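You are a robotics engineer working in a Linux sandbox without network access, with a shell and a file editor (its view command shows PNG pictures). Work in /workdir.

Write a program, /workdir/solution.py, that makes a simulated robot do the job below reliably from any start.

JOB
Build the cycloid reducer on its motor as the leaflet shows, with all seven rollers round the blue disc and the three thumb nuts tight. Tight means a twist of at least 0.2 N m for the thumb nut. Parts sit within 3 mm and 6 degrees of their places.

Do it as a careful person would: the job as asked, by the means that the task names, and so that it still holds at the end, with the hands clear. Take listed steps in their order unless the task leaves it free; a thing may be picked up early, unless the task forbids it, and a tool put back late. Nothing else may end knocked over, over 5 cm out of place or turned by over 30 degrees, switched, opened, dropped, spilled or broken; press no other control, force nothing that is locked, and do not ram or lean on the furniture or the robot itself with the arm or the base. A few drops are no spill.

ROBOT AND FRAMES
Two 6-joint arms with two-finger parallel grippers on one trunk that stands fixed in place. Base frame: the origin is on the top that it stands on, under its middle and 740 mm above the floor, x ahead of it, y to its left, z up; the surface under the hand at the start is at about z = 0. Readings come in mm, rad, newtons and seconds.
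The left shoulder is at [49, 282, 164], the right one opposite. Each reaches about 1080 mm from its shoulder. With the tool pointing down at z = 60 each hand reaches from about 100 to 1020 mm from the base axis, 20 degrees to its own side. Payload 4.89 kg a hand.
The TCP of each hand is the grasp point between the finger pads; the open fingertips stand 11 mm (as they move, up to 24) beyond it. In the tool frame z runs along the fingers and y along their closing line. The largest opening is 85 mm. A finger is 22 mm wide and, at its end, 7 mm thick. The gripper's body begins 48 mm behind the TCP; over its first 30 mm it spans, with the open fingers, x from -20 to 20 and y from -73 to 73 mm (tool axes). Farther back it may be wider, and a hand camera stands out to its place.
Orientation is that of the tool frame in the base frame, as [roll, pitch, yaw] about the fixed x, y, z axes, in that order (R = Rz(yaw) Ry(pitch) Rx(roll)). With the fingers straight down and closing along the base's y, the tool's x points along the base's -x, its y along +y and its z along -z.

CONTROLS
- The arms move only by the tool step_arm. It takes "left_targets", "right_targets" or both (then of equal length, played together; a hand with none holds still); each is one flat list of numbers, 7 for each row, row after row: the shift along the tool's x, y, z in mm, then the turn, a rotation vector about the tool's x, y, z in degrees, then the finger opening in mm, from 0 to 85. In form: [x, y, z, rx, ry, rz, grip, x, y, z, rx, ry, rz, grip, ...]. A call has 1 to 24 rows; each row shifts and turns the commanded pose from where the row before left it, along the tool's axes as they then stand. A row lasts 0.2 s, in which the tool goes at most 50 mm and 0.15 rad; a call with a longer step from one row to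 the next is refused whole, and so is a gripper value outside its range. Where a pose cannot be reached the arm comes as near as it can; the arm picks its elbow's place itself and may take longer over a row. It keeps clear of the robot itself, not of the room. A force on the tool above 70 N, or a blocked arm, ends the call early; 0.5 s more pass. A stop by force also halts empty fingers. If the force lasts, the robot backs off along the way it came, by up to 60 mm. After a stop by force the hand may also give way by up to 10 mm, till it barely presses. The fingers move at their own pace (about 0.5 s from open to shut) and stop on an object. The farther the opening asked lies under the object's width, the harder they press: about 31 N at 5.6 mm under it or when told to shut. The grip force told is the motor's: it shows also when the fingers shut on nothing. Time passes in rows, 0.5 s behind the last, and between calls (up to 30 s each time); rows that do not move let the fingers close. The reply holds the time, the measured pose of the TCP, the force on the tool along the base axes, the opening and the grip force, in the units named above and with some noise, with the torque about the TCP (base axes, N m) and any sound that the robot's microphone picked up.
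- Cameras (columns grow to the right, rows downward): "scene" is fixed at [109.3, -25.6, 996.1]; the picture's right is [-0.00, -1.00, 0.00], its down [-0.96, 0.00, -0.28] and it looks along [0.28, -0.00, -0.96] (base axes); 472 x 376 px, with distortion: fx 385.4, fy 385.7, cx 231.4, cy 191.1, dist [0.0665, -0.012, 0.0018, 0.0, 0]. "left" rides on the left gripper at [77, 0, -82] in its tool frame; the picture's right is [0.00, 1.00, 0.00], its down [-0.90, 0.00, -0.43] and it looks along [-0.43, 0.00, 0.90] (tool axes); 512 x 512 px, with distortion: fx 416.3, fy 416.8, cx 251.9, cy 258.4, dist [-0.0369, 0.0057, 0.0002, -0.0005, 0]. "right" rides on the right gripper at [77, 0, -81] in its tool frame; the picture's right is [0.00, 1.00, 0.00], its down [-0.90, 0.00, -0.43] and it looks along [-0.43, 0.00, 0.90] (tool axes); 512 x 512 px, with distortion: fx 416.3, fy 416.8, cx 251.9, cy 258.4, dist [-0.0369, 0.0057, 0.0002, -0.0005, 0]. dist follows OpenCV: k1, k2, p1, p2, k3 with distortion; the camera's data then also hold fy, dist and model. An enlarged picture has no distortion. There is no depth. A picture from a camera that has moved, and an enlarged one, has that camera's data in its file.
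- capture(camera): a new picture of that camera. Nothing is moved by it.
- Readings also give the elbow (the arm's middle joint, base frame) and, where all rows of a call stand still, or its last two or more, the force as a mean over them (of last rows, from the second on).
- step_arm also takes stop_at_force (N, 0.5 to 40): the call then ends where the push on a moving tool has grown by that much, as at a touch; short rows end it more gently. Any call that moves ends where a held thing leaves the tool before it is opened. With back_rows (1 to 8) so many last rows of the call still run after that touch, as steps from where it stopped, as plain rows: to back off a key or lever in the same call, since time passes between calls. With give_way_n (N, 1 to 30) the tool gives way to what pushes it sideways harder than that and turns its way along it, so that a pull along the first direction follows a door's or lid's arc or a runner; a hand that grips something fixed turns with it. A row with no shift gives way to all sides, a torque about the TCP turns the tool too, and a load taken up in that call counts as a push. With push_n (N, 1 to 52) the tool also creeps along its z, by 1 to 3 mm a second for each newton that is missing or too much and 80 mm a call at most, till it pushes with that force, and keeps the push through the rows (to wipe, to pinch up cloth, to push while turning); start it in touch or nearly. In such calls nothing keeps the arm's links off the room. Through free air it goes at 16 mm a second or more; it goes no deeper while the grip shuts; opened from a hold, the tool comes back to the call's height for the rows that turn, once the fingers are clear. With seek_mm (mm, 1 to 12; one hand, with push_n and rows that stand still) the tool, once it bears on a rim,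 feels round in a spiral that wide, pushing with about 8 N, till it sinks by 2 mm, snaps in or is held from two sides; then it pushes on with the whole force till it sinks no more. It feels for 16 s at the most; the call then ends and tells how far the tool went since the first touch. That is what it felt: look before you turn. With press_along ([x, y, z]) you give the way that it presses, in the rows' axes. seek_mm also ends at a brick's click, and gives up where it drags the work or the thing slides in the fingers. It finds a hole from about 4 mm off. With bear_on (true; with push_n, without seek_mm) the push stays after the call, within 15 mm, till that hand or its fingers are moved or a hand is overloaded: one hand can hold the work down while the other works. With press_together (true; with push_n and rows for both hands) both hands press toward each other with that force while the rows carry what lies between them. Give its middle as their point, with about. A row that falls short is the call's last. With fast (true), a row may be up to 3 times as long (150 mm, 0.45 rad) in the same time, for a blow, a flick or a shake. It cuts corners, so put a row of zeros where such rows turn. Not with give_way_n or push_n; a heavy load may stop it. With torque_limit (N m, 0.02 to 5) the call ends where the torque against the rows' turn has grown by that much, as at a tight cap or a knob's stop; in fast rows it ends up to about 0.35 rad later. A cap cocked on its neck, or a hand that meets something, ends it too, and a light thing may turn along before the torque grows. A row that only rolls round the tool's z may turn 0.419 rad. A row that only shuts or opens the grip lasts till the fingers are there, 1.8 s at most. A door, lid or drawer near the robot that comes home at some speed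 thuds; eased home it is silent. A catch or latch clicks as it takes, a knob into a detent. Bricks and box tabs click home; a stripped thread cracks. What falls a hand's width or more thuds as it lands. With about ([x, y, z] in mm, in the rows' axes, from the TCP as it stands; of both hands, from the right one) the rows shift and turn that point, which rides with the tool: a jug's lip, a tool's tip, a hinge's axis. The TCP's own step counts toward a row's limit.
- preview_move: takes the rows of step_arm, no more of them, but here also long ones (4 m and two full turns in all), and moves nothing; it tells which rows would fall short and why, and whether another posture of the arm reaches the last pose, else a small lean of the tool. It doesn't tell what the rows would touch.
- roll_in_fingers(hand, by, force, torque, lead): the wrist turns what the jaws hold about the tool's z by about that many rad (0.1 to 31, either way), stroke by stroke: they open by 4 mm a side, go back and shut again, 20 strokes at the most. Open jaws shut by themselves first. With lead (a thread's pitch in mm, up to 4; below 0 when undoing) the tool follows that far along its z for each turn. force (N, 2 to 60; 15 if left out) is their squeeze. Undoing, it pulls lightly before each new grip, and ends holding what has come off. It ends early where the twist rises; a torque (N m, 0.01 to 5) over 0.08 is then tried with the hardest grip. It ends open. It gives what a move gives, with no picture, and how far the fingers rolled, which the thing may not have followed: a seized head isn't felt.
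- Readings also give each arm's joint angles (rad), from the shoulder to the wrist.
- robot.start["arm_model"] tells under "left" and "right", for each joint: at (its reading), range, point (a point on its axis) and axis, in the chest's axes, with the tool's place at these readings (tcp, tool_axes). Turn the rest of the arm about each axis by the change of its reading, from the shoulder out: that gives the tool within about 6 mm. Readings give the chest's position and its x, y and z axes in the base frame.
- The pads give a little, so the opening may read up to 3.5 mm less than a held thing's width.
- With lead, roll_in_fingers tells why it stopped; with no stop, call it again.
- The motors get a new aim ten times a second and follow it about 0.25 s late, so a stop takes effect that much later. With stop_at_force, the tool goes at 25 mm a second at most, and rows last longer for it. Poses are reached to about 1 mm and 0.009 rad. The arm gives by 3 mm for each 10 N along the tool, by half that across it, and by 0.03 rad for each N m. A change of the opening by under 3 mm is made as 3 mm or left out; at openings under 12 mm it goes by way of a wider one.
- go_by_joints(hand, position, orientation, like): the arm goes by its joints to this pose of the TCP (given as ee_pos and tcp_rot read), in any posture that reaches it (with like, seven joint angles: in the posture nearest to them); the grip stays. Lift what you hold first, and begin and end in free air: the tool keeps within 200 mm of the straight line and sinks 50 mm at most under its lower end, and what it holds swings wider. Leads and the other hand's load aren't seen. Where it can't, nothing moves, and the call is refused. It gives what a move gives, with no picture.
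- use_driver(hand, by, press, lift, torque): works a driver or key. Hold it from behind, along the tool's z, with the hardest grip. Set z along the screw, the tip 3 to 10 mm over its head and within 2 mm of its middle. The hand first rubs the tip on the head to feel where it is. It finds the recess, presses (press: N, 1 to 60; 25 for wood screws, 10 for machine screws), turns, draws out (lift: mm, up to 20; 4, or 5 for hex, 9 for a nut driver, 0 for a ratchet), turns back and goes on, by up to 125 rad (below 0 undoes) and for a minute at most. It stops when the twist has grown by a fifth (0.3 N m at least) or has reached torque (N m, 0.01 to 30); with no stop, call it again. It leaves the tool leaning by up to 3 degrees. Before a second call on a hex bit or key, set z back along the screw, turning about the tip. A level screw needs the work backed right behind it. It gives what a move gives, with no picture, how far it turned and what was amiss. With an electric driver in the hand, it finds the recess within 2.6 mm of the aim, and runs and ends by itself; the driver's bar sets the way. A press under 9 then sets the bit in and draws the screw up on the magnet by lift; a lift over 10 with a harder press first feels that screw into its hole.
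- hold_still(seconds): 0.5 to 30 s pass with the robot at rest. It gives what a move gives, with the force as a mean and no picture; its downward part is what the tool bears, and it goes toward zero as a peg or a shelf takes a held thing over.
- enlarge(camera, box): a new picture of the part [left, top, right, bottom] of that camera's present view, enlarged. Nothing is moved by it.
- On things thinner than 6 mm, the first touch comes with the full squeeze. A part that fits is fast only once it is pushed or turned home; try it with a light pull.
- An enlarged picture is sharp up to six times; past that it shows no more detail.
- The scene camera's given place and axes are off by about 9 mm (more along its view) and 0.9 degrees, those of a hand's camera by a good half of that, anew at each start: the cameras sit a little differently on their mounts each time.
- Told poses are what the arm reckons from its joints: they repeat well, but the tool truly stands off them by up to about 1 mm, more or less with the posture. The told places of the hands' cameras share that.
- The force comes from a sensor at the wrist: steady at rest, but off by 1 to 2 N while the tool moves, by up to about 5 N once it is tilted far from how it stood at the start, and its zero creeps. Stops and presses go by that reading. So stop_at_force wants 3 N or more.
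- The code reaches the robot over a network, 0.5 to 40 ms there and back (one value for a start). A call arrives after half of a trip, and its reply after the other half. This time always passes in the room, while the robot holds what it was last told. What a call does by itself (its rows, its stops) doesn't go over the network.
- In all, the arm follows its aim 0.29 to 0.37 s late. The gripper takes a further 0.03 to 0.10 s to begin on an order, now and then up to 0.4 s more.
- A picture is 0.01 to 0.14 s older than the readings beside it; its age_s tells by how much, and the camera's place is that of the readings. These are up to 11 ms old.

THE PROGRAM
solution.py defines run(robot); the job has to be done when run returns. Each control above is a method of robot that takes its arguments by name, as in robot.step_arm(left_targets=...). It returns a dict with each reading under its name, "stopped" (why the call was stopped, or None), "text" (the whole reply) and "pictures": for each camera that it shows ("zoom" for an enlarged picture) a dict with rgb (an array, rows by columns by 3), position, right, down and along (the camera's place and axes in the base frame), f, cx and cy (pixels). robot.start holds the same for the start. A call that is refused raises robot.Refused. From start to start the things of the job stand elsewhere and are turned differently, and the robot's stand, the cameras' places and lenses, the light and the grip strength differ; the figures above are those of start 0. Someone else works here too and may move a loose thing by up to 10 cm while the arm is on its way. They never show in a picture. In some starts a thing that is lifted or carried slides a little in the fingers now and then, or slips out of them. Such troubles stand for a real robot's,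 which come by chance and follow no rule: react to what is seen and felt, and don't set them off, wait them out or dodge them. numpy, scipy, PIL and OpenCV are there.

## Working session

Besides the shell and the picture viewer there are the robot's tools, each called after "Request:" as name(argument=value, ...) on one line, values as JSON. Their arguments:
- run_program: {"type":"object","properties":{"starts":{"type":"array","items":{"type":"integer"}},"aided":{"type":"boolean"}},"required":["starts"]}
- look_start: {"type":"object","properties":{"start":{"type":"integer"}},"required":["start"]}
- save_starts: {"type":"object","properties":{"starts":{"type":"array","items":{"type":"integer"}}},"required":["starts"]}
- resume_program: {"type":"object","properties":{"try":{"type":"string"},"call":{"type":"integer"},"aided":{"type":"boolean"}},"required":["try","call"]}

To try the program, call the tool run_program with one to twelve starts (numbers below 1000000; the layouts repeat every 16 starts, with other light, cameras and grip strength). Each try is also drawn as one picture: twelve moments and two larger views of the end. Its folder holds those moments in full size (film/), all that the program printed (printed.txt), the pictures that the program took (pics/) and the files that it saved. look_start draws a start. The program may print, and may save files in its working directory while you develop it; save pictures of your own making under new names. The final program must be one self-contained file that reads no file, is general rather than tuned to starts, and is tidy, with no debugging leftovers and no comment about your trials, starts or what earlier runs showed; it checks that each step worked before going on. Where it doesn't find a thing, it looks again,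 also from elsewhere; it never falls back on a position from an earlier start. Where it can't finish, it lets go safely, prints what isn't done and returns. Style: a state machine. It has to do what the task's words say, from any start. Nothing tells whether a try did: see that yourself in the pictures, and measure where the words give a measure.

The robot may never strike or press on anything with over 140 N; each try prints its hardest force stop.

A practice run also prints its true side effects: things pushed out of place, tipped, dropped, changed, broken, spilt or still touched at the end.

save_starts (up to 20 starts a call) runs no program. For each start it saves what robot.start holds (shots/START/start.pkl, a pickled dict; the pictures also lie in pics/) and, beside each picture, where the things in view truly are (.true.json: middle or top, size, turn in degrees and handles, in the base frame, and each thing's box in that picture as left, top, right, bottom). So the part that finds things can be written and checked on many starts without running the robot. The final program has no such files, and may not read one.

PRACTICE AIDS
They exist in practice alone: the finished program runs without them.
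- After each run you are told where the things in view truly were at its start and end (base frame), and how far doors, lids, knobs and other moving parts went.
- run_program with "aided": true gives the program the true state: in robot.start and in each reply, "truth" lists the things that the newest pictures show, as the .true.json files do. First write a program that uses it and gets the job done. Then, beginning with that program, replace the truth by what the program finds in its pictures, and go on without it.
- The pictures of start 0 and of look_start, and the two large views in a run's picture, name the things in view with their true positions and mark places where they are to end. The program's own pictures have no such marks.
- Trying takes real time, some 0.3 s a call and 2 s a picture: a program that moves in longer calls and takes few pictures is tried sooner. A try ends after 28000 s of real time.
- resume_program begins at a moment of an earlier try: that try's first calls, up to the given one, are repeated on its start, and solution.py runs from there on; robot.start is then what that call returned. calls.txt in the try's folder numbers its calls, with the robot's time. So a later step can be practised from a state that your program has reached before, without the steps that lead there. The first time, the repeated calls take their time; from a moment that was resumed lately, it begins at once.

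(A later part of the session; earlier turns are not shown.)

Request:
run_program(starts=[1000,1001,1002,1003,2000,2001,2002,2003,2004,2005,2006,2007], aided=true)

```text
start 1000: the program ran to its end; ended at 2165 s after 1152 calls; force stops 0; side effects: none; picture: runs/021_start1000/film.png
truly, at the start (base frame, mm): reducer housing middle [296.0, 46.0, 46.0], turned -88.0 degrees; cam bearing middle [195.0, -269.0, 6.0], turned 70.0 degrees; lobed disc middle [359.0, -108.0, 5.0], turned -14.0 degrees; steel roller middle [194.0, 21.0, 15.0], turned -90.0 degrees; steel roller middle [269.0, 370.0, 15.0], turned -61.0 degrees; steel roller middle [408.0, 140.0, 15.0], turned 145.0 degrees; steel roller middle [357.0, 148.0, 15.0], turned 73.0 degrees; steel roller middle [167.0, -40.0, 15.0], turned -166.0 degrees; output flange middle [318.0, -196.0, 20.0], turned -138.0 degrees; reducer cover middle [466.0, 340.0, 8.0], turned -5.0 degrees; output bearing middle [160.0, -160.0, 6.0], turned 12.0 degrees; thumb nut middle [310.0, 285.0, 7.0], turned -179.0 degrees; thumb nut middle [426.0, -259.0, 7.0], turned 53.0 degrees; thumb nut middle [439.0, -50.0, 7.0], turned -17.0 degrees; reducer leaflet middle [583.0, -36.0, 133.0], turned -90.0 degrees
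truly, at the end (base frame, mm): reducer housing middle [296.0, 46.0, 46.0], turned -88.0 degrees; eccentric cam middle [360.0, 225.0, 6.0], turned 90.0 degrees; cam bearing middle [235.0, -200.0, 6.0], turned 105.0 degrees; lobed disc middle [359.0, -108.0, 5.0], turned -14.0 degrees; steel roller middle [194.0, 21.0, 15.0], turned -90.0 degrees; steel roller middle [269.0, 370.0, 15.0], turned -61.0 degrees; steel roller middle [408.0, 140.0, 15.0], turned 145.0 degrees; steel roller middle [357.0, 148.0, 15.0], turned 73.0 degrees; steel roller middle [167.0, -40.0, 15.0], turned -166.0 degrees; output flange middle [260.0, -125.0, 20.0], turned 120.0 degrees; reducer cover middle [466.0, 340.0, 8.0], turned -5.0 degrees; output bearing middle [260.0, -275.0, 6.0], turned 52.0 degrees; thumb nut middle [310.0, 285.0, 7.0], turned -179.0 degrees; thumb nut middle [426.0, -259.0, 7.0], turned 53.0 degrees; thumb nut middle [408.0, -174.0, 13.0], turned -90.0 degrees; roller holder middle [233.0, 200.0, 7.0], turned -90.0 degrees
thumb nut FAILED 18
#840/0 search the output flange is not to be seen
output flange righted 6
cam bearing righted 2
output bearing righted 2
eccentric cam righted 2

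start 1001: the program ran to its end; ended at 216 s after 137 calls; force stops 0; side effects: rd flange is still touched; picture: runs/021_start1001/film.png
truly, at the start (base frame, mm): reducer housing middle [281.0, -47.0, 46.0], turned -87.0 degrees; eccentric cam middle [301.0, -189.0, 6.0], turned 16.0 degrees; cam bearing middle [120.0, -239.0, 6.0], turned -5.0 degrees; lobed disc middle [467.0, -343.0, 5.0], turned -14.0 degrees; steel roller middle [245.0, -204.0, 15.0], turned -178.0 degrees; steel roller middle [390.0, 74.0, 15.0], turned 12.0 degrees; steel roller middle [130.0, -146.0, 15.0], turned -153.0 degrees; steel roller middle [443.0, -118.0, 15.0], turned 131.0 degrees; steel roller middle [436.0, 24.0, 15.0], turned 97.0 degrees; steel roller middle [203.0, 237.0, 15.0], turned 138.0 degrees; steel roller middle [399.0, 43.0, 15.0], turned 150.0 degrees; output flange middle [71.0, -141.0, 20.0], turned -95.0 degrees; reducer cover middle [390.0, 202.0, 8.0], turned -156.0 degrees; output bearing middle [368.0, -233.0, 6.0], turned -147.0 degrees; thumb nut middle [98.0, -62.0, 7.0], turned -77.0 degrees; thumb nut middle [390.0, -44.0, 7.0], turned -7.0 degrees
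truly, at the end (base frame, mm): reducer housing middle [281.0, -47.0, 46.0], turned -87.0 degrees; eccentric cam middle [301.0, -189.0, 6.0], turned 16.0 degrees; cam bearing middle [120.0, -239.0, 6.0], turned -5.0 degrees; lobed disc middle [467.0, -343.0, 5.0], turned -14.0 degrees; steel roller middle [245.0, -204.0, 15.0], turned -178.0 degrees; steel roller middle [390.0, 74.0, 15.0], turned 12.0 degrees; steel roller middle [443.0, -118.0, 15.0], turned 131.0 degrees; steel roller middle [436.0, 24.0, 15.0], turned 97.0 degrees; steel roller middle [399.0, 43.0, 15.0], turned 150.0 degrees; output flange middle [290.0, -291.0, 19.0], turned -104.0 degrees; reducer cover middle [390.0, 202.0, 8.0], turned -156.0 degrees; output bearing middle [368.0, -233.0, 6.0], turned -147.0 degrees; thumb nut middle [84.0, -308.0, 7.0], turned -98.0 degrees; thumb nut middle [98.0, -62.0, 7.0], turned -77.0 degrees; thumb nut middle [390.0, -44.0, 7.0], turned -7.0 degrees; roller holder middle [233.0, 100.0, 7.0], turned -90.0 degrees
 plane, max(extent, shape.extent) + radius + 3, step)
  File "solution.py", line 455, in __init__
    image, seen = picture.flat(plane, self.half, step)
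                  ~~~~~~~~~~~~^^^^^^^^^^^^^^^^^^^^^^^^
  File "solution.py", line 427, in flat
    return (cv2.warpPerspective(self.rgb, mapping, size, borderMode=cv2.BORDER_REPLICATE),
            ~~~~~~~~~~~~~~~~~~~^^^^^^^^^^^^^^^^^^^^^^^^^^^^^^^^^^^^^^^^^^^^^^^^^^^^^^^^^^
cv2.error: OpenCV(4.12.0) /io/opencv/modules/core/src/alloc.cpp:73: error: (-4:Insufficient memory) Failed to allocate 4136025566700 bytes in function 'OutOfMemoryError'

start 1002: the program ran to its end; ended at 1587 s after 796 calls; force stops 0; side effects: none; picture: runs/021_start1002/film.png
truly, at the start (base frame, mm): reducer housing middle [283.0, -23.0, 46.0], turned -93.0 degrees; eccentric cam middle [308.0, -238.0, 6.0], turned -57.0 degrees; cam bearing middle [462.0, -116.0, 6.0], turned -118.0 degrees; lobed disc middle [161.0, -207.0, 5.0], turned 108.0 degrees; steel roller middle [283.0, 316.0, 15.0], turned 145.0 degrees; steel roller middle [171.0, 188.0, 15.0], turned -60.0 degrees; steel roller middle [431.0, 41.0, 15.0], turned -61.0 degrees; steel roller middle [385.0, 291.0, 15.0], turned 174.0 degrees; steel roller middle [385.0, 34.0, 15.0], turned -159.0 degrees; steel roller middle [169.0, -117.0, 15.0], turned 107.0 degrees; output flange middle [406.0, -212.0, 20.0], turned 113.0 degrees; reducer cover middle [407.0, 160.0, 8.0], turned 3.0 degrees; output bearing middle [282.0, -141.0, 6.0], turned 63.0 degrees; thumb nut middle [349.0, -125.0, 7.0], turned 130.0 degrees; thumb nut middle [415.0, -16.0, 7.0], turned -44.0 degrees; thumb nut middle [103.0, -296.0, 7.0], turned 26.0 degrees
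truly, at the end (base frame, mm): reducer housing middle [283.0, -23.0, 46.0], turned -93.0 degrees; eccentric cam middle [310.0, -300.0, 6.0], turned 134.0 degrees; cam bearing middle [385.0, -325.0, 6.0], turned 170.0 degrees; lobed disc middle [161.0, -207.0, 5.0], turned 108.0 degrees; steel roller middle [90.0, 261.0, 15.0], turned 135.0 degrees; steel roller middle [283.0, 316.0, 15.0], turned 145.0 degrees; steel roller middle [171.0, 188.0, 15.0], turned -60.0 degrees; steel roller middle [431.0, 41.0, 15.0], turned -61.0 degrees; steel roller middle [385.0, 291.0, 15.0], turned 174.0 degrees; steel roller middle [385.0, 34.0, 15.0], turned -159.0 degrees; steel roller middle [169.0, -117.0, 15.0], turned 107.0 degrees; output flange middle [259.0, -200.0, 24.0], turned 122.0 degrees; reducer cover middle [407.0, 160.0, 8.0], turned 3.0 degrees; output bearing middle [410.0, -99.0, 6.0], turned 100.0 degrees; thumb nut middle [268.0, -188.0, 7.0], turned 114.0 degrees; thumb nut middle [415.0, -16.0, 7.0], turned -44.0 degrees
#157/0 approach the cam bearing is not where it was
cam bearing righted 3
#226/0 put_down stopped in row 6 (right hand): the held thing left the tool; the commanded pose is now the measured one
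output bearing righted 4
eccentric cam righted 2
#429/0 choose no hand reaches the thumb nut
#443/0 choose no hand reaches the thumb nut
#456/0 choose no hand reaches the thumb nut
#469/0 choose no hand reaches the thumb nut
#482/0 choose no hand reaches the thumb nut
#508/0 put_down stopped in row 11 (right hand): the held thing left the tool; the commanded pose is now the measured one
thumb nut FAILED 22
#722/0 search the output flange is not to be seen
output flange righted 6

start 1003: the program ran to its end; ended at 536 s after 357 calls; force stops 0; side effects: rd flange is still touched; picture: runs/021_start1003/film.png
truly, at the start (base frame, mm): reducer housing middle [324.0, -16.0, 46.0], turned 160.0 degrees; cam bearing middle [348.0, -341.0, 6.0], turned -138.0 degrees; lobed disc middle [137.0, -13.0, 5.0], turned -59.0 degrees; steel roller middle [475.0, 221.0, 15.0], turned 154.0 degrees; steel roller middle [431.0, -82.0, 15.0], turned 58.0 degrees; output flange middle [350.0, -239.0, 20.0], turned 51.0 degrees; reducer cover middle [358.0, 206.0, 8.0], turned 97.0 degrees; output bearing middle [269.0, -191.0, 6.0], turned -6.0 degrees; thumb nut middle [330.0, 104.0, 7.0], turned 114.0 degrees; thumb nut middle [422.0, -322.0, 7.0], turned 81.0 degrees; thumb nut middle [102.0, -221.0, 7.0], turned -58.0 degrees; reducer leaflet middle [615.0, -12.0, 133.0], turned -87.0 degrees; relay middle [330.0, 453.0, 24.0], turned 0.0 degrees
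truly, at the end (base frame, mm): reducer housing middle [324.0, -16.0, 46.0], turned 160.0 degrees; cam bearing middle [348.0, -341.0, 6.0], turned -138.0 degrees; lobed disc middle [137.0, -13.0, 5.0], turned -59.0 degrees; steel roller middle [475.0, 221.0, 15.0], turned 154.0 degrees; output flange middle [437.0, -254.0, 19.0], turned -123.0 degrees; reducer cover middle [358.0, 206.0, 8.0], turned 97.0 degrees; thumb nut middle [435.0, 75.0, 7.0], turned -79.0 degrees; thumb nut middle [422.0, -322.0, 7.0], turned 81.0 degrees; thumb nut middle [102.0, -221.0, 7.0], turned -58.0 degrees; reducer leaflet middle [615.0, -12.0, 133.0], turned -87.0 degrees; roller holder middle [233.0, 150.0, 7.0], turned -90.0 degrees
output bearing righted 2
eccentric cam righted 2
#254/0 put_down stopped in row 12 (right hand): the held thing left the tool; the commanded pose is now the measured one
thumb nut righted 2
#334/0 pick something is in the fingers' way
plane, max(extent, shape.extent) + radius + 3, step)
  File "solution.py", line 455, in __init__
    image, seen = picture.flat(plane, self.half, step)
                  ~~~~~~~~~~~~^^^^^^^^^^^^^^^^^^^^^^^^
  File "solution.py", line 427, in flat
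    return (cv2.warpPerspective(self.rgb, mapping, size, borderMode=cv2.BORDER_REPLICATE),
            ~~~~~~~~~~~~~~~~~~~^^^^^^^^^^^^^^^^^^^^^^^^^^^^^^^^^^^^^^^^^^^^^^^^^^^^^^^^^^
cv2.error: OpenCV(4.12.0) /io/opencv/modules/core/src/alloc.cpp:73: error: (-4:Insufficient memory) Failed to allocate 25007390411052 bytes in function 'OutOfMemoryError'

start 2000: the program ran to its end; ended at 4746 s after 1999 calls; force stops 0; side effects: none; picture: runs/021_start2000/film.png
truly, at the start (base frame, mm): reducer housing middle [301.0, -78.0, 46.0], turned 9.0 degrees; eccentric cam middle [92.0, -222.0, 6.0], turned -167.0 degrees; cam bearing middle [555.0, -180.0, 6.0], turned 137.0 degrees; lobed disc middle [403.0, -321.0, 5.0], turned 45.0 degrees; steel roller middle [143.0, 79.0, 15.0], turned 6.0 degrees; steel roller middle [438.0, 120.0, 15.0], turned 156.0 degrees; steel roller middle [220.0, 309.0, 15.0], turned 96.0 degrees; steel roller middle [262.0, 292.0, 15.0], turned 43.0 degrees; steel roller middle [400.0, 89.0, 15.0], turned 2.0 degrees; steel roller middle [434.0, 86.0, 15.0], turned 95.0 degrees; steel roller middle [385.0, 49.0, 15.0], turned -180.0 degrees; output flange middle [116.0, -118.0, 20.0], turned -6.0 degrees; reducer cover middle [392.0, 250.0, 8.0], turned 92.0 degrees; output bearing middle [297.0, -319.0, 6.0], turned 86.0 degrees; thumb nut middle [186.0, -129.0, 7.0], turned -178.0 degrees; thumb nut middle [351.0, -188.0, 7.0], turned -45.0 degrees
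truly, at the end (base frame, mm): reducer housing middle [301.0, -78.0, 46.0], turned 9.0 degrees; eccentric cam middle [305.0, -83.0, 64.0], turned 11.0 degrees; cam bearing middle [305.0, -83.0, 64.0], turned 93.0 degrees; lobed disc middle [305.0, -83.0, 63.0], turned -51.0 degrees; steel roller middle [290.0, -52.0, 63.0], turned 99.0 degrees; steel roller middle [300.0, -116.0, 63.0], turned 105.0 degrees; steel roller middle [335.0, -78.0, 63.0], turned -44.0 degrees; steel roller middle [326.0, -105.0, 63.0], turned -23.0 degrees; steel roller middle [271.0, -74.0, 63.0], turned -2.0 degrees; steel roller middle [318.0, -54.0, 63.0], turned 20.0 degrees; steel roller middle [275.0, -102.0, 63.0], turned -169.0 degrees; output flange middle [77.0, -21.0, 20.0], turned 64.0 degrees; reducer cover middle [392.0, 250.0, 8.0], turned 92.0 degrees; thumb nut middle [186.0, -129.0, 7.0], turned -178.0 degrees; thumb nut middle [351.0, -188.0, 7.0], turned -45.0 degrees; thumb nut middle [327.0, 134.0, 7.0], turned 19.0 degrees
#97/0 approach the eccentric cam is not where it was
#130/0 carry dropped
#400/1 carry dropped
#450/2 carry dropped
#536/4 carry stopped in row 5 (right hand): the held thing left the tool; the commanded pose is now the measured one
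#561/4 pick the roller does not lift
#590/4 carry dropped
#791/7 carry dropped
#953/9 carry dropped
#1061/10 carry dropped
#1395/10 search the output flange is not to be seen
#1596/10 search the output flange is not to be seen
#1769/10 search the output flange is not to be seen
#1802/10 choose no hand reaches the output flange
#1998/10 search the output flange is not to be seen
FAILED 10

start 2001: the program ran to its end; ended at 15467 s after 11275 calls; force stops 2, the hardest at 77 N; side effects: ct relay1 tipped; ct relay1 was pushed out of place; ct relay2 was pushed out of place; picture: runs/021_start2001/film.png
truly, at the start (base frame, mm): reducer housing middle [277.0, -114.0, 46.0], turned 165.0 degrees; lobed disc middle [325.0, -398.0, 5.0], turned 108.0 degrees; steel roller middle [462.0, -65.0, 15.0], turned 141.0 degrees; steel roller middle [312.0, 106.0, 15.0], turned 127.0 degrees; steel roller middle [457.0, 24.0, 15.0], turned 141.0 degrees; steel roller middle [260.0, 262.0, 15.0], turned 161.0 degrees; steel roller middle [165.0, 154.0, 15.0], turned 60.0 degrees; steel roller middle [407.0, -100.0, 15.0], turned -136.0 degrees; steel roller middle [382.0, -16.0, 15.0], turned -156.0 degrees; output flange middle [26.0, -147.0, 20.0], turned 70.0 degrees; reducer cover middle [410.0, 157.0, 8.0], turned 104.0 degrees; output bearing middle [418.0, -282.0, 6.0], turned -74.0 degrees; thumb nut middle [433.0, -171.0, 7.0], turned 6.0 degrees; thumb nut middle [342.0, -311.0, 7.0], turned -177.0 degrees; thumb nut middle [322.0, 7.0, 7.0], turned -161.0 degrees; reducer leaflet middle [605.0, -108.0, 133.0], turned -91.0 degrees
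truly, at the end (base frame, mm): reducer housing middle [277.0, -114.0, 46.0], turned 165.0 degrees; eccentric cam middle [276.0, -108.0, 64.0], turned 164.0 degrees; lobed disc middle [325.0, -398.0, 5.0], turned 108.0 degrees; steel roller middle [462.0, -65.0, 15.0], turned 141.0 degrees; steel roller middle [312.0, 106.0, 15.0], turned 127.0 degrees; steel roller middle [457.0, 24.0, 15.0], turned 141.0 degrees; steel roller middle [260.0, 262.0, 15.0], turned 161.0 degrees; steel roller middle [165.0, 154.0, 15.0], turned 60.0 degrees; steel roller middle [407.0, -100.0, 15.0], turned -136.0 degrees; steel roller middle [382.0, -16.0, 15.0], turned -156.0 degrees; output flange middle [26.0, -147.0, 20.0], turned 70.0 degrees; reducer cover middle [410.0, 157.0, 8.0], turned 104.0 degrees; output bearing middle [418.0, -282.0, 6.0], turned -74.0 degrees; thumb nut middle [433.0, -171.0, 7.0], turned 6.0 degrees; thumb nut middle [342.0, -311.0, 7.0], turned -177.0 degrees; thumb nut middle [322.0, 7.0, 7.0], turned -161.0 degrees
#106/0 carry dropped
#241/0 approach the eccentric cam is not where it was
#339/1 carry dropped
#689/1 approach the cam bearing is not where it was
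#777/1 pick the fingers do not hold the cam bearing well
#844/1 pick the fingers do not hold the cam bearing well
#8719/1 put_down stopped in row 7 (left hand): the held thing left the tool; the commanded pose is now the measured one
#8968/1 pick something is in the fingers' way
#11088/1 pick something is in the fingers' way
#11124/1 approach the cam bearing is not where it was
#11177/1 pick something is in the fingers' way
#11215/1 pick something is in the fingers' way
#11258/1 put_down the arm does not get there
#11260/1 put_down stopped in row 6 (left hand): the force on the tool passed its limit at 77 N (the readings are from after the stop); the commanded pose is now the measured one
#11263/1 put_down the arm does not get there
#11265/1 put_down stopped in row 5 (left hand): the force on the tool passed its limit at 76 N (the readings are from after the stop); the commanded pose is now the measured one
#11268/1 put_down the arm does not get there
FAILED 1

start 2002: the program ran to its end; ended at 1317 s after 999 calls; force stops 0; side effects: none; picture: runs/021_start2002/film.png
truly, at the start (base frame, mm): reducer housing middle [249.0, 76.0, 46.0], turned -124.0 degrees; eccentric cam middle [309.0, -110.0, 6.0], turned -35.0 degrees; cam bearing middle [100.0, -288.0, 6.0], turned -43.0 degrees; lobed disc middle [340.0, -268.0, 5.0], turned 68.0 degrees; steel roller middle [2.0, 102.0, 15.0], turned 9.0 degrees; steel roller middle [129.0, -15.0, 15.0], turned -81.0 degrees; steel roller middle [311.0, 198.0, 15.0], turned 56.0 degrees; steel roller middle [172.0, -83.0, 15.0], turned 115.0 degrees; steel roller middle [107.0, 158.0, 15.0], turned 9.0 degrees; steel roller middle [120.0, 240.0, 15.0], turned -13.0 degrees; steel roller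 middle [251.0, 237.0, 15.0], turned -63.0 degrees; output flange middle [94.0, -136.0, 20.0], turned -120.0 degrees; reducer cover middle [319.0, 400.0, 8.0], turned -141.0 degrees; output bearing middle [411.0, -49.0, 6.0], turned 99.0 degrees; thumb nut middle [118.0, 31.0, 7.0], turned -159.0 degrees; thumb nut middle [409.0, 122.0, 7.0], turned -139.0 degrees
truly, at the end (base frame, mm): reducer housing middle [249.0, 76.0, 46.0], turned -124.0 degrees; cam bearing middle [243.0, 77.0, 64.0], turned 121.0 degrees; lobed disc middle [243.0, 77.0, 63.0], turned 57.0 degrees; steel roller middle [211.0, 76.0, 63.0], turned 65.0 degrees; steel roller middle [273.0, 96.0, 63.0], turned -55.0 degrees; steel roller middle [249.0, 112.0, 63.0], turned 7.0 degrees; steel roller middle [255.0, 48.0, 63.0], turned 159.0 degrees; steel roller middle [275.0, 68.0, 63.0], turned 150.0 degrees; steel roller middle [224.0, 51.0, 70.0], turned -8.0 degrees; steel roller middle [222.0, 103.0, 63.0], turned 59.0 degrees; output flange middle [94.0, -136.0, 20.0], turned -120.0 degrees; reducer cover middle [319.0, 400.0, 8.0], turned -141.0 degrees; output bearing middle [411.0, -49.0, 6.0], turned 99.0 degrees; thumb nut middle [118.0, 31.0, 7.0], turned -159.0 degrees; thumb nut middle [256.0, -67.0, 7.0], turned 150.0 degrees; roller holder middle [183.0, 250.0, 7.0], turned -90.0 degrees
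#105/0 carry dropped
#175/1 carry dropped
#256/2 carry dropped
#322/3 carry dropped
#384/4 carry dropped
#488/5 carry dropped
#632/6 carry dropped
#734/7 carry dropped
#901/9 choose no hand reaches the roller
#925/9 choose no hand reaches the roller
#958/9 choose no hand reaches the roller
#978/9 choose no hand reaches the roller
#998/9 choose no hand reaches the roller
FAILED 9

start 2003: the program ran to its end; ended at 1136 s after 879 calls; force stops 0; side effects: none; picture: runs/021_start2003/film.png
truly, at the start (base frame, mm): reducer housing middle [289.0, -3.0, 46.0], turned -100.0 degrees; eccentric cam middle [340.0, -290.0, 6.0], turned 140.0 degrees; cam bearing middle [105.0, -37.0, 6.0], turned 145.0 degrees; lobed disc middle [179.0, -142.0, 5.0], turned -168.0 degrees; steel roller middle [414.0, 180.0, 15.0], turned 53.0 degrees; steel roller middle [471.0, 61.0, 15.0], turned -49.0 degrees; steel roller middle [347.0, 325.0, 15.0], turned -74.0 degrees; output flange middle [265.0, -167.0, 20.0], turned -3.0 degrees; reducer cover middle [43.0, 167.0, 8.0], turned 90.0 degrees; output bearing middle [256.0, -377.0, 6.0], turned 14.0 degrees; thumb nut middle [335.0, -109.0, 7.0], turned -110.0 degrees; thumb nut middle [341.0, 128.0, 7.0], turned 93.0 degrees; thumb nut middle [433.0, 127.0, 7.0], turned -143.0 degrees; reducer leaflet middle [618.0, 38.0, 133.0], turned -92.0 degrees; relay middle [330.0, 503.0, 24.0], turned 0.0 degrees; relay middle [330.0, 567.0, 24.0], turned -90.0 degrees
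truly, at the end (base frame, mm): reducer housing middle [288.0, -5.0, 46.0], turned -99.0 degrees; cam bearing middle [282.0, -7.0, 64.0], turned 107.0 degrees; lobed disc middle [282.0, -7.0, 63.0], turned 143.0 degrees; steel roller middle [318.0, 16.0, 73.0], turned 0.0 degrees; steel roller middle [352.0, -19.0, 6.0], turned 17.0 degrees; output flange middle [265.0, -167.0, 20.0], turned -3.0 degrees; reducer cover middle [43.0, 167.0, 8.0], turned 90.0 degrees; output bearing middle [256.0, -377.0, 6.0], turned 14.0 degrees; thumb nut middle [335.0, -109.0, 7.0], turned -110.0 degrees; thumb nut middle [341.0, 128.0, 7.0], turned 93.0 degrees; thumb nut middle [433.0, 127.0, 7.0], turned -143.0 degrees; reducer leaflet middle [618.0, 38.0, 133.0], turned -92.0 degrees; roller holder middle [233.0, 200.0, 7.0], turned -90.0 degrees
#106/0 carry dropped
#134/0 choose no hand reaches the eccentric cam
#151/0 choose no hand reaches the eccentric cam
#164/0 choose no hand reaches the eccentric cam
#181/0 choose no hand reaches the eccentric cam
#259/1 carry dropped
#321/2 carry dropped
#370/3 carry stopped in row 8 (right hand): the held thing left the tool; the commanded pose is now the measured one
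#397/3 align the roller has slid in the fingers
#418/3 carry dropped
#466/4 carry dropped
#632/6 carry dropped
#698/6 pick the fingers do not hold the roller well
#773/7 carry dropped
#815/8 choose no hand reaches the roller
#835/8 choose no hand reaches the roller
#848/8 choose no hand reaches the roller
#865/8 choose no hand reaches the roller
#878/8 choose no hand reaches the roller
FAILED 8

start 2004: the program ran to its end; ended at 2084 s after 1361 calls; force stops 6, the hardest at 70 N; side effects: none; picture: runs/021_start2004/film.png
truly, at the start (base frame, mm): reducer housing middle [292.0, -9.0, 46.0], turned -88.0 degrees; eccentric cam middle [384.0, -152.0, 6.0], turned 71.0 degrees; cam bearing middle [293.0, -128.0, 6.0], turned -68.0 degrees; lobed disc middle [331.0, -348.0, 5.0], turned 21.0 degrees; steel roller middle [348.0, 93.0, 15.0], turned 121.0 degrees; steel roller middle [135.0, -80.0, 15.0], turned -32.0 degrees; steel roller middle [109.0, 149.0, 15.0], turned 90.0 degrees; steel roller middle [428.0, 98.0, 15.0], turned 121.0 degrees; steel roller middle [394.0, 94.0, 15.0], turned 121.0 degrees; steel roller middle [37.0, 99.0, 15.0], turned -180.0 degrees; steel roller middle [167.0, 80.0, 15.0], turned 37.0 degrees; output flange middle [428.0, -55.0, 20.0], turned 25.0 degrees; reducer cover middle [405.0, 286.0, 8.0], turned 23.0 degrees; output bearing middle [319.0, -259.0, 6.0], turned 169.0 degrees; thumb nut middle [191.0, -71.0, 7.0], turned -100.0 degrees; thumb nut middle [246.0, -113.0, 7.0], turned -167.0 degrees
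truly, at the end (base frame, mm): reducer housing middle [292.0, -9.0, 46.0], turned -88.0 degrees; cam bearing middle [287.0, -12.0, 64.0], turned 39.0 degrees; lobed disc middle [287.0, -12.0, 63.0], turned 91.0 degrees; steel roller middle [300.0, 21.0, 63.0], turned 123.0 degrees; steel roller middle [319.0, 0.0, 63.0], turned -105.0 degrees; steel roller middle [313.0, -29.0, 63.0], turned -108.0 degrees; steel roller middle [255.0, -3.0, 63.0], turned 93.0 degrees; steel roller middle [272.0, 20.0, 63.0], turned -177.0 degrees; steel roller middle [262.0, -30.0, 63.0], turned -163.0 degrees; steel roller middle [91.0, 0.0, 6.0], turned -77.0 degrees; output flange middle [428.0, -55.0, 20.0], turned 25.0 degrees; reducer cover middle [405.0, 286.0, 8.0], turned 23.0 degrees; thumb nut middle [191.0, -71.0, 7.0], turned -100.0 degrees; thumb nut middle [246.0, -113.0, 7.0], turned -167.0 degrees; thumb nut middle [178.0, -256.0, 7.0], turned -34.0 degrees; roller holder middle [233.0, 150.0, 7.0], turned -90.0 degrees
#109/0 carry dropped
#159/1 carry dropped
#222/2 carry dropped
#314/5 carry dropped
#780/7 carry dropped
#831/7 approach the roller is not where it was
#967/9 pick something is in the fingers' way
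#990/9 pick something is in the fingers' way
#1013/9 pick something is in the fingers' way
#1036/9 pick something is in the fingers' way
#1059/9 pick something is in the fingers' way
#1082/9 pick something is in the fingers' way
#1105/9 pick something is in the fingers' way
#1128/9 pick something is in the fingers' way
#1151/9 pick something is in the fingers' way
#1174/9 pick something is in the fingers' way
#1197/9 pick something is in the fingers' way
#1220/9 pick something is in the fingers' way
#1243/9 pick something is in the fingers' way
#1266/9 pick something is in the fingers' way
#1289/9 pick something is in the fingers' way
#1312/9 pick something is in the fingers' way
#1335/9 pick something is in the fingers' way
#1358/9 pick something is in the fingers' way
FAILED 9

start 2005: the program ran to its end; ended at 809 s after 621 calls; force stops 0; side effects: none; picture: runs/021_start2005/film.png
truly, at the start (base frame, mm): reducer housing middle [287.0, -88.0, 46.0], turned -87.0 degrees; cam bearing middle [228.0, -436.0, 6.0], turned -73.0 degrees; lobed disc middle [33.0, -163.0, 5.0], turned -35.0 degrees; steel roller middle [123.0, -70.0, 15.0], turned 42.0 degrees; steel roller middle [391.0, -48.0, 15.0], turned -116.0 degrees; steel roller middle [454.0, 2.0, 15.0], turned -146.0 degrees; steel roller middle [113.0, -152.0, 15.0], turned 118.0 degrees; steel roller middle [440.0, 148.0, 15.0], turned 14.0 degrees; steel roller middle [444.0, -40.0, 15.0], turned 121.0 degrees; output flange middle [168.0, -146.0, 20.0], turned 89.0 degrees; reducer cover middle [348.0, 104.0, 8.0], turned 99.0 degrees; output bearing middle [380.0, -336.0, 6.0], turned 75.0 degrees; thumb nut middle [425.0, -168.0, 7.0], turned 120.0 degrees;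 thumb nut middle [403.0, -246.0, 7.0], turned 49.0 degrees; thumb nut middle [333.0, -216.0, 7.0], turned 175.0 degrees; reducer leaflet middle [605.0, -76.0, 133.0], turned -90.0 degrees
truly, at the end (base frame, mm): reducer housing middle [287.0, -88.0, 46.0], turned -87.0 degrees; eccentric cam middle [282.0, -91.0, 64.0], turned -85.0 degrees; cam bearing middle [282.0, -91.0, 64.0], turned 29.0 degrees; lobed disc middle [282.0, -91.0, 63.0], turned -28.0 degrees; steel roller middle [294.0, -58.0, 63.0], turned -15.0 degrees; steel roller middle [308.0, -108.0, 63.0], turned -94.0 degrees; steel roller middle [313.0, -79.0, 63.0], turned 173.0 degrees; steel roller middle [266.0, -59.0, 63.0], turned 47.0 degrees; steel roller middle [257.0, -111.0, 63.0], turned 33.0 degrees; steel roller middle [249.0, -83.0, 63.0], turned -171.0 degrees; steel roller middle [394.0, -49.0, 6.0], turned 139.0 degrees; output flange middle [168.0, -146.0, 20.0], turned 89.0 degrees; reducer cover middle [348.0, 104.0, 8.0], turned 99.0 degrees; output bearing middle [380.0, -336.0, 6.0], turned 75.0 degrees; thumb nut middle [425.0, -168.0, 7.0], turned 120.0 degrees; thumb nut middle [403.0, -246.0, 7.0], turned 49.0 degrees
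#105/0 carry dropped
#202/1 carry dropped
#268/2 carry dropped
#364/4 carry dropped
#454/7 carry dropped
#558/9 choose no hand reaches the roller
#571/9 choose no hand reaches the roller
#589/9 choose no hand reaches the roller
#602/9 choose no hand reaches the roller
#620/9 choose no hand reaches the roller
FAILED 9

start 2006: the program ran to its end; ended at 902 s after 691 calls; force stops 0; side effects: none; picture: runs/021_start2006/film.png
truly, at the start (base frame, mm): reducer housing middle [381.0, -35.0, 46.0], turned 115.0 degrees; eccentric cam middle [429.0, -300.0, 6.0], turned 89.0 degrees; cam bearing middle [225.0, -289.0, 6.0], turned 51.0 degrees; lobed disc middle [110.0, -49.0, 5.0], turned -143.0 degrees; steel roller middle [181.0, 297.0, 15.0], turned -147.0 degrees; output flange middle [289.0, -236.0, 20.0], turned 14.0 degrees; reducer cover middle [410.0, 195.0, 8.0], turned 121.0 degrees; output bearing middle [254.0, -29.0, 6.0], turned 10.0 degrees; thumb nut middle [105.0, 30.0, 7.0], turned 48.0 degrees; thumb nut middle [479.0, -336.0, 7.0], turned -13.0 degrees; thumb nut middle [428.0, -160.0, 7.0], turned 167.0 degrees; reducer leaflet middle [617.0, -46.0, 133.0], turned -92.0 degrees
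truly, at the end (base frame, mm): reducer housing middle [381.0, -35.0, 46.0], turned 115.0 degrees; cam bearing middle [385.0, -30.0, 64.0], turned 57.0 degrees; lobed disc middle [385.0, -30.0, 63.0], turned 176.0 degrees; steel roller middle [335.0, -19.0, 26.0], turned 66.0 degrees; steel roller middle [204.0, -230.0, 6.0], turned 66.0 degrees; steel roller middle [360.0, -53.0, 63.0], turned -22.0 degrees; steel roller middle [354.0, -25.0, 63.0], turned -166.0 degrees; output flange middle [289.0, -236.0, 20.0], turned 14.0 degrees; reducer cover middle [410.0, 195.0, 8.0], turned 121.0 degrees; output bearing middle [254.0, -29.0, 6.0], turned 11.0 degrees; thumb nut middle [105.0, 30.0, 7.0], turned 48.0 degrees; thumb nut middle [479.0, -336.0, 7.0], turned -13.0 degrees; thumb nut middle [429.0, -160.0, 7.0], turned 167.0 degrees; reducer leaflet middle [617.0, -46.0, 133.0], turned -92.0 degrees; roller holder middle [233.0, 150.0, 7.0], turned -90.0 degrees
#111/0 carry dropped
#148/0 choose no hand reaches the eccentric cam
#215/1 carry dropped
#283/2 carry dropped
#362/3 carry dropped
#388/3 carry stopped in row 17 (left hand): the held thing left the tool; the commanded pose is now the measured one
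#467/5 carry dropped
#598/7 align the roller has slid in the fingers
#628/8 choose no hand reaches the roller
#641/8 choose no hand reaches the roller
#659/8 choose no hand reaches the roller
#672/8 choose no hand reaches the roller
#690/8 choose no hand reaches the roller
FAILED 8

start 2007: the program ran to its end; ended at 1319 s after 913 calls; force stops 0; side effects: none; picture: runs/021_start2007/film.png
truly, at the start (base frame, mm): reducer housing middle [301.0, -75.0, 46.0], turned -93.0 degrees; eccentric cam middle [185.0, -49.0, 6.0], turned 104.0 degrees; cam bearing middle [45.0, -186.0, 6.0], turned -17.0 degrees; lobed disc middle [150.0, -111.0, 5.0], turned -18.0 degrees; steel roller middle [368.0, 35.0, 15.0], turned 110.0 degrees; steel roller middle [155.0, 194.0, 15.0], turned 107.0 degrees; steel roller middle [454.0, 72.0, 15.0], turned -109.0 degrees; steel roller middle [191.0, 219.0, 15.0], turned 26.0 degrees; steel roller middle [417.0, 59.0, 15.0], turned -86.0 degrees; steel roller middle [153.0, -7.0, 15.0], turned -105.0 degrees; steel roller middle [328.0, 20.0, 15.0], turned -32.0 degrees; output flange middle [244.0, -397.0, 20.0], turned 107.0 degrees; reducer cover middle [378.0, 170.0, 8.0], turned 86.0 degrees; output bearing middle [351.0, -269.0, 6.0], turned 6.0 degrees; thumb nut middle [423.0, -57.0, 7.0], turned -109.0 degrees; thumb nut middle [186.0, -176.0, 7.0], turned -91.0 degrees
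truly, at the end (base frame, mm): reducer housing middle [301.0, -75.0, 46.0], turned -93.0 degrees; eccentric cam middle [296.0, -77.0, 64.0], turned -94.0 degrees; cam bearing middle [296.0, -77.0, 64.0], turned 20.0 degrees; lobed disc middle [296.0, -77.0, 63.0], turned -153.0 degrees; steel roller middle [321.0, -97.0, 63.0], turned 39.0 degrees; steel roller middle [269.0, -94.0, 63.0], turned -121.0 degrees; steel roller middle [264.0, -66.0, 63.0], turned -145.0 degrees; steel roller middle [294.0, -107.0, 63.0], turned 23.0 degrees; steel roller middle [312.0, -46.0, 63.0], turned -88.0 degrees; steel roller middle [283.0, -44.0, 63.0], turned -78.0 degrees; steel roller middle [328.0, -69.0, 63.0], turned -6.0 degrees; output flange middle [362.0, -242.0, 20.0], turned -101.0 degrees; reducer cover middle [378.0, 170.0, 8.0], turned 86.0 degrees; output bearing middle [368.0, -307.0, 6.0], turned -2.0 degrees; thumb nut middle [423.0, -57.0, 7.0], turned -109.0 degrees; thumb nut middle [186.0, -176.0, 7.0], turned -91.0 degrees
#107/0 carry dropped
#166/1 carry dropped
#242/2 carry dropped
#313/4 carry dropped
#332/4 approach the roller is not where it was
#464/6 carry dropped
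#573/7 carry dropped
#699/8 carry dropped
#843/10 carry dropped
#873/10 choose no hand reaches the output flange
#886/10 choose no hand reaches the output flange
#899/10 choose no hand reaches the output flange
#912/10 choose no hand reaches the output flange
FAILED 10
```

```bash
cd /workdir; ls; ls src dev; wc -l src/*.py; cat build.sh; ls runs | tail -30
```

```text
build.sh
dev
pics
runs
shots
solution.py
src
start0
dev:
a_core_old.py
bundle.py
cand0.pkl
cand1.pkl
debug.py
ed.py
g_job_v1.txt
geo.py
geo2.py
geo3.py
ins.sh
layouts.json
layouts.py
lg.sh
lib0.py
m1.png
m2.png
montage.py
o0.txt
o1.txt
off.py
rings.py
show.py
shows.py
sup.py
t.py
t2.py
t3.py
t4.py
t5.py
t_bare.py
t_find.py
t_lying.py
v2
v3
vis0.py
x_drop.py
x_exp.py
x_full.npy
x_survey.py
x_zoom.npy

src:
a_pose.py
b_shapes.py
c_vision.py
d_hand.py
e_scene.py
f_room.py
g_job.py
   78 src/a_pose.py
  282 src/b_shapes.py
  214 src/c_vision.py
  138 src/d_hand.py
  136 src/e_scene.py
   61 src/f_room.py
  539 src/g_job.py
 1448 total
#!/bin/bash
cd /workdir; if [ "$1" = final ]; then cat src/*.py > solution.py; else cat src/*.py dev/debug.py "$@" > solution.py; fi; python3 -m py_compile solution.py && rm -rf __pycache__
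019_start22
019_start23
019_start24
019_start25
019_start26
019_start30
020_start16
020_start17
020_start18
020_start22
020_start24
020_start26
020_start27
020_start28
020_start29
020_start30
020_start31
020_start4
021_start1000
021_start1001
021_start1002
021_start1003
021_start2000
021_start2001
021_start2002
021_start2003
021_start2004
021_start2005
021_start2006
021_start2007
```

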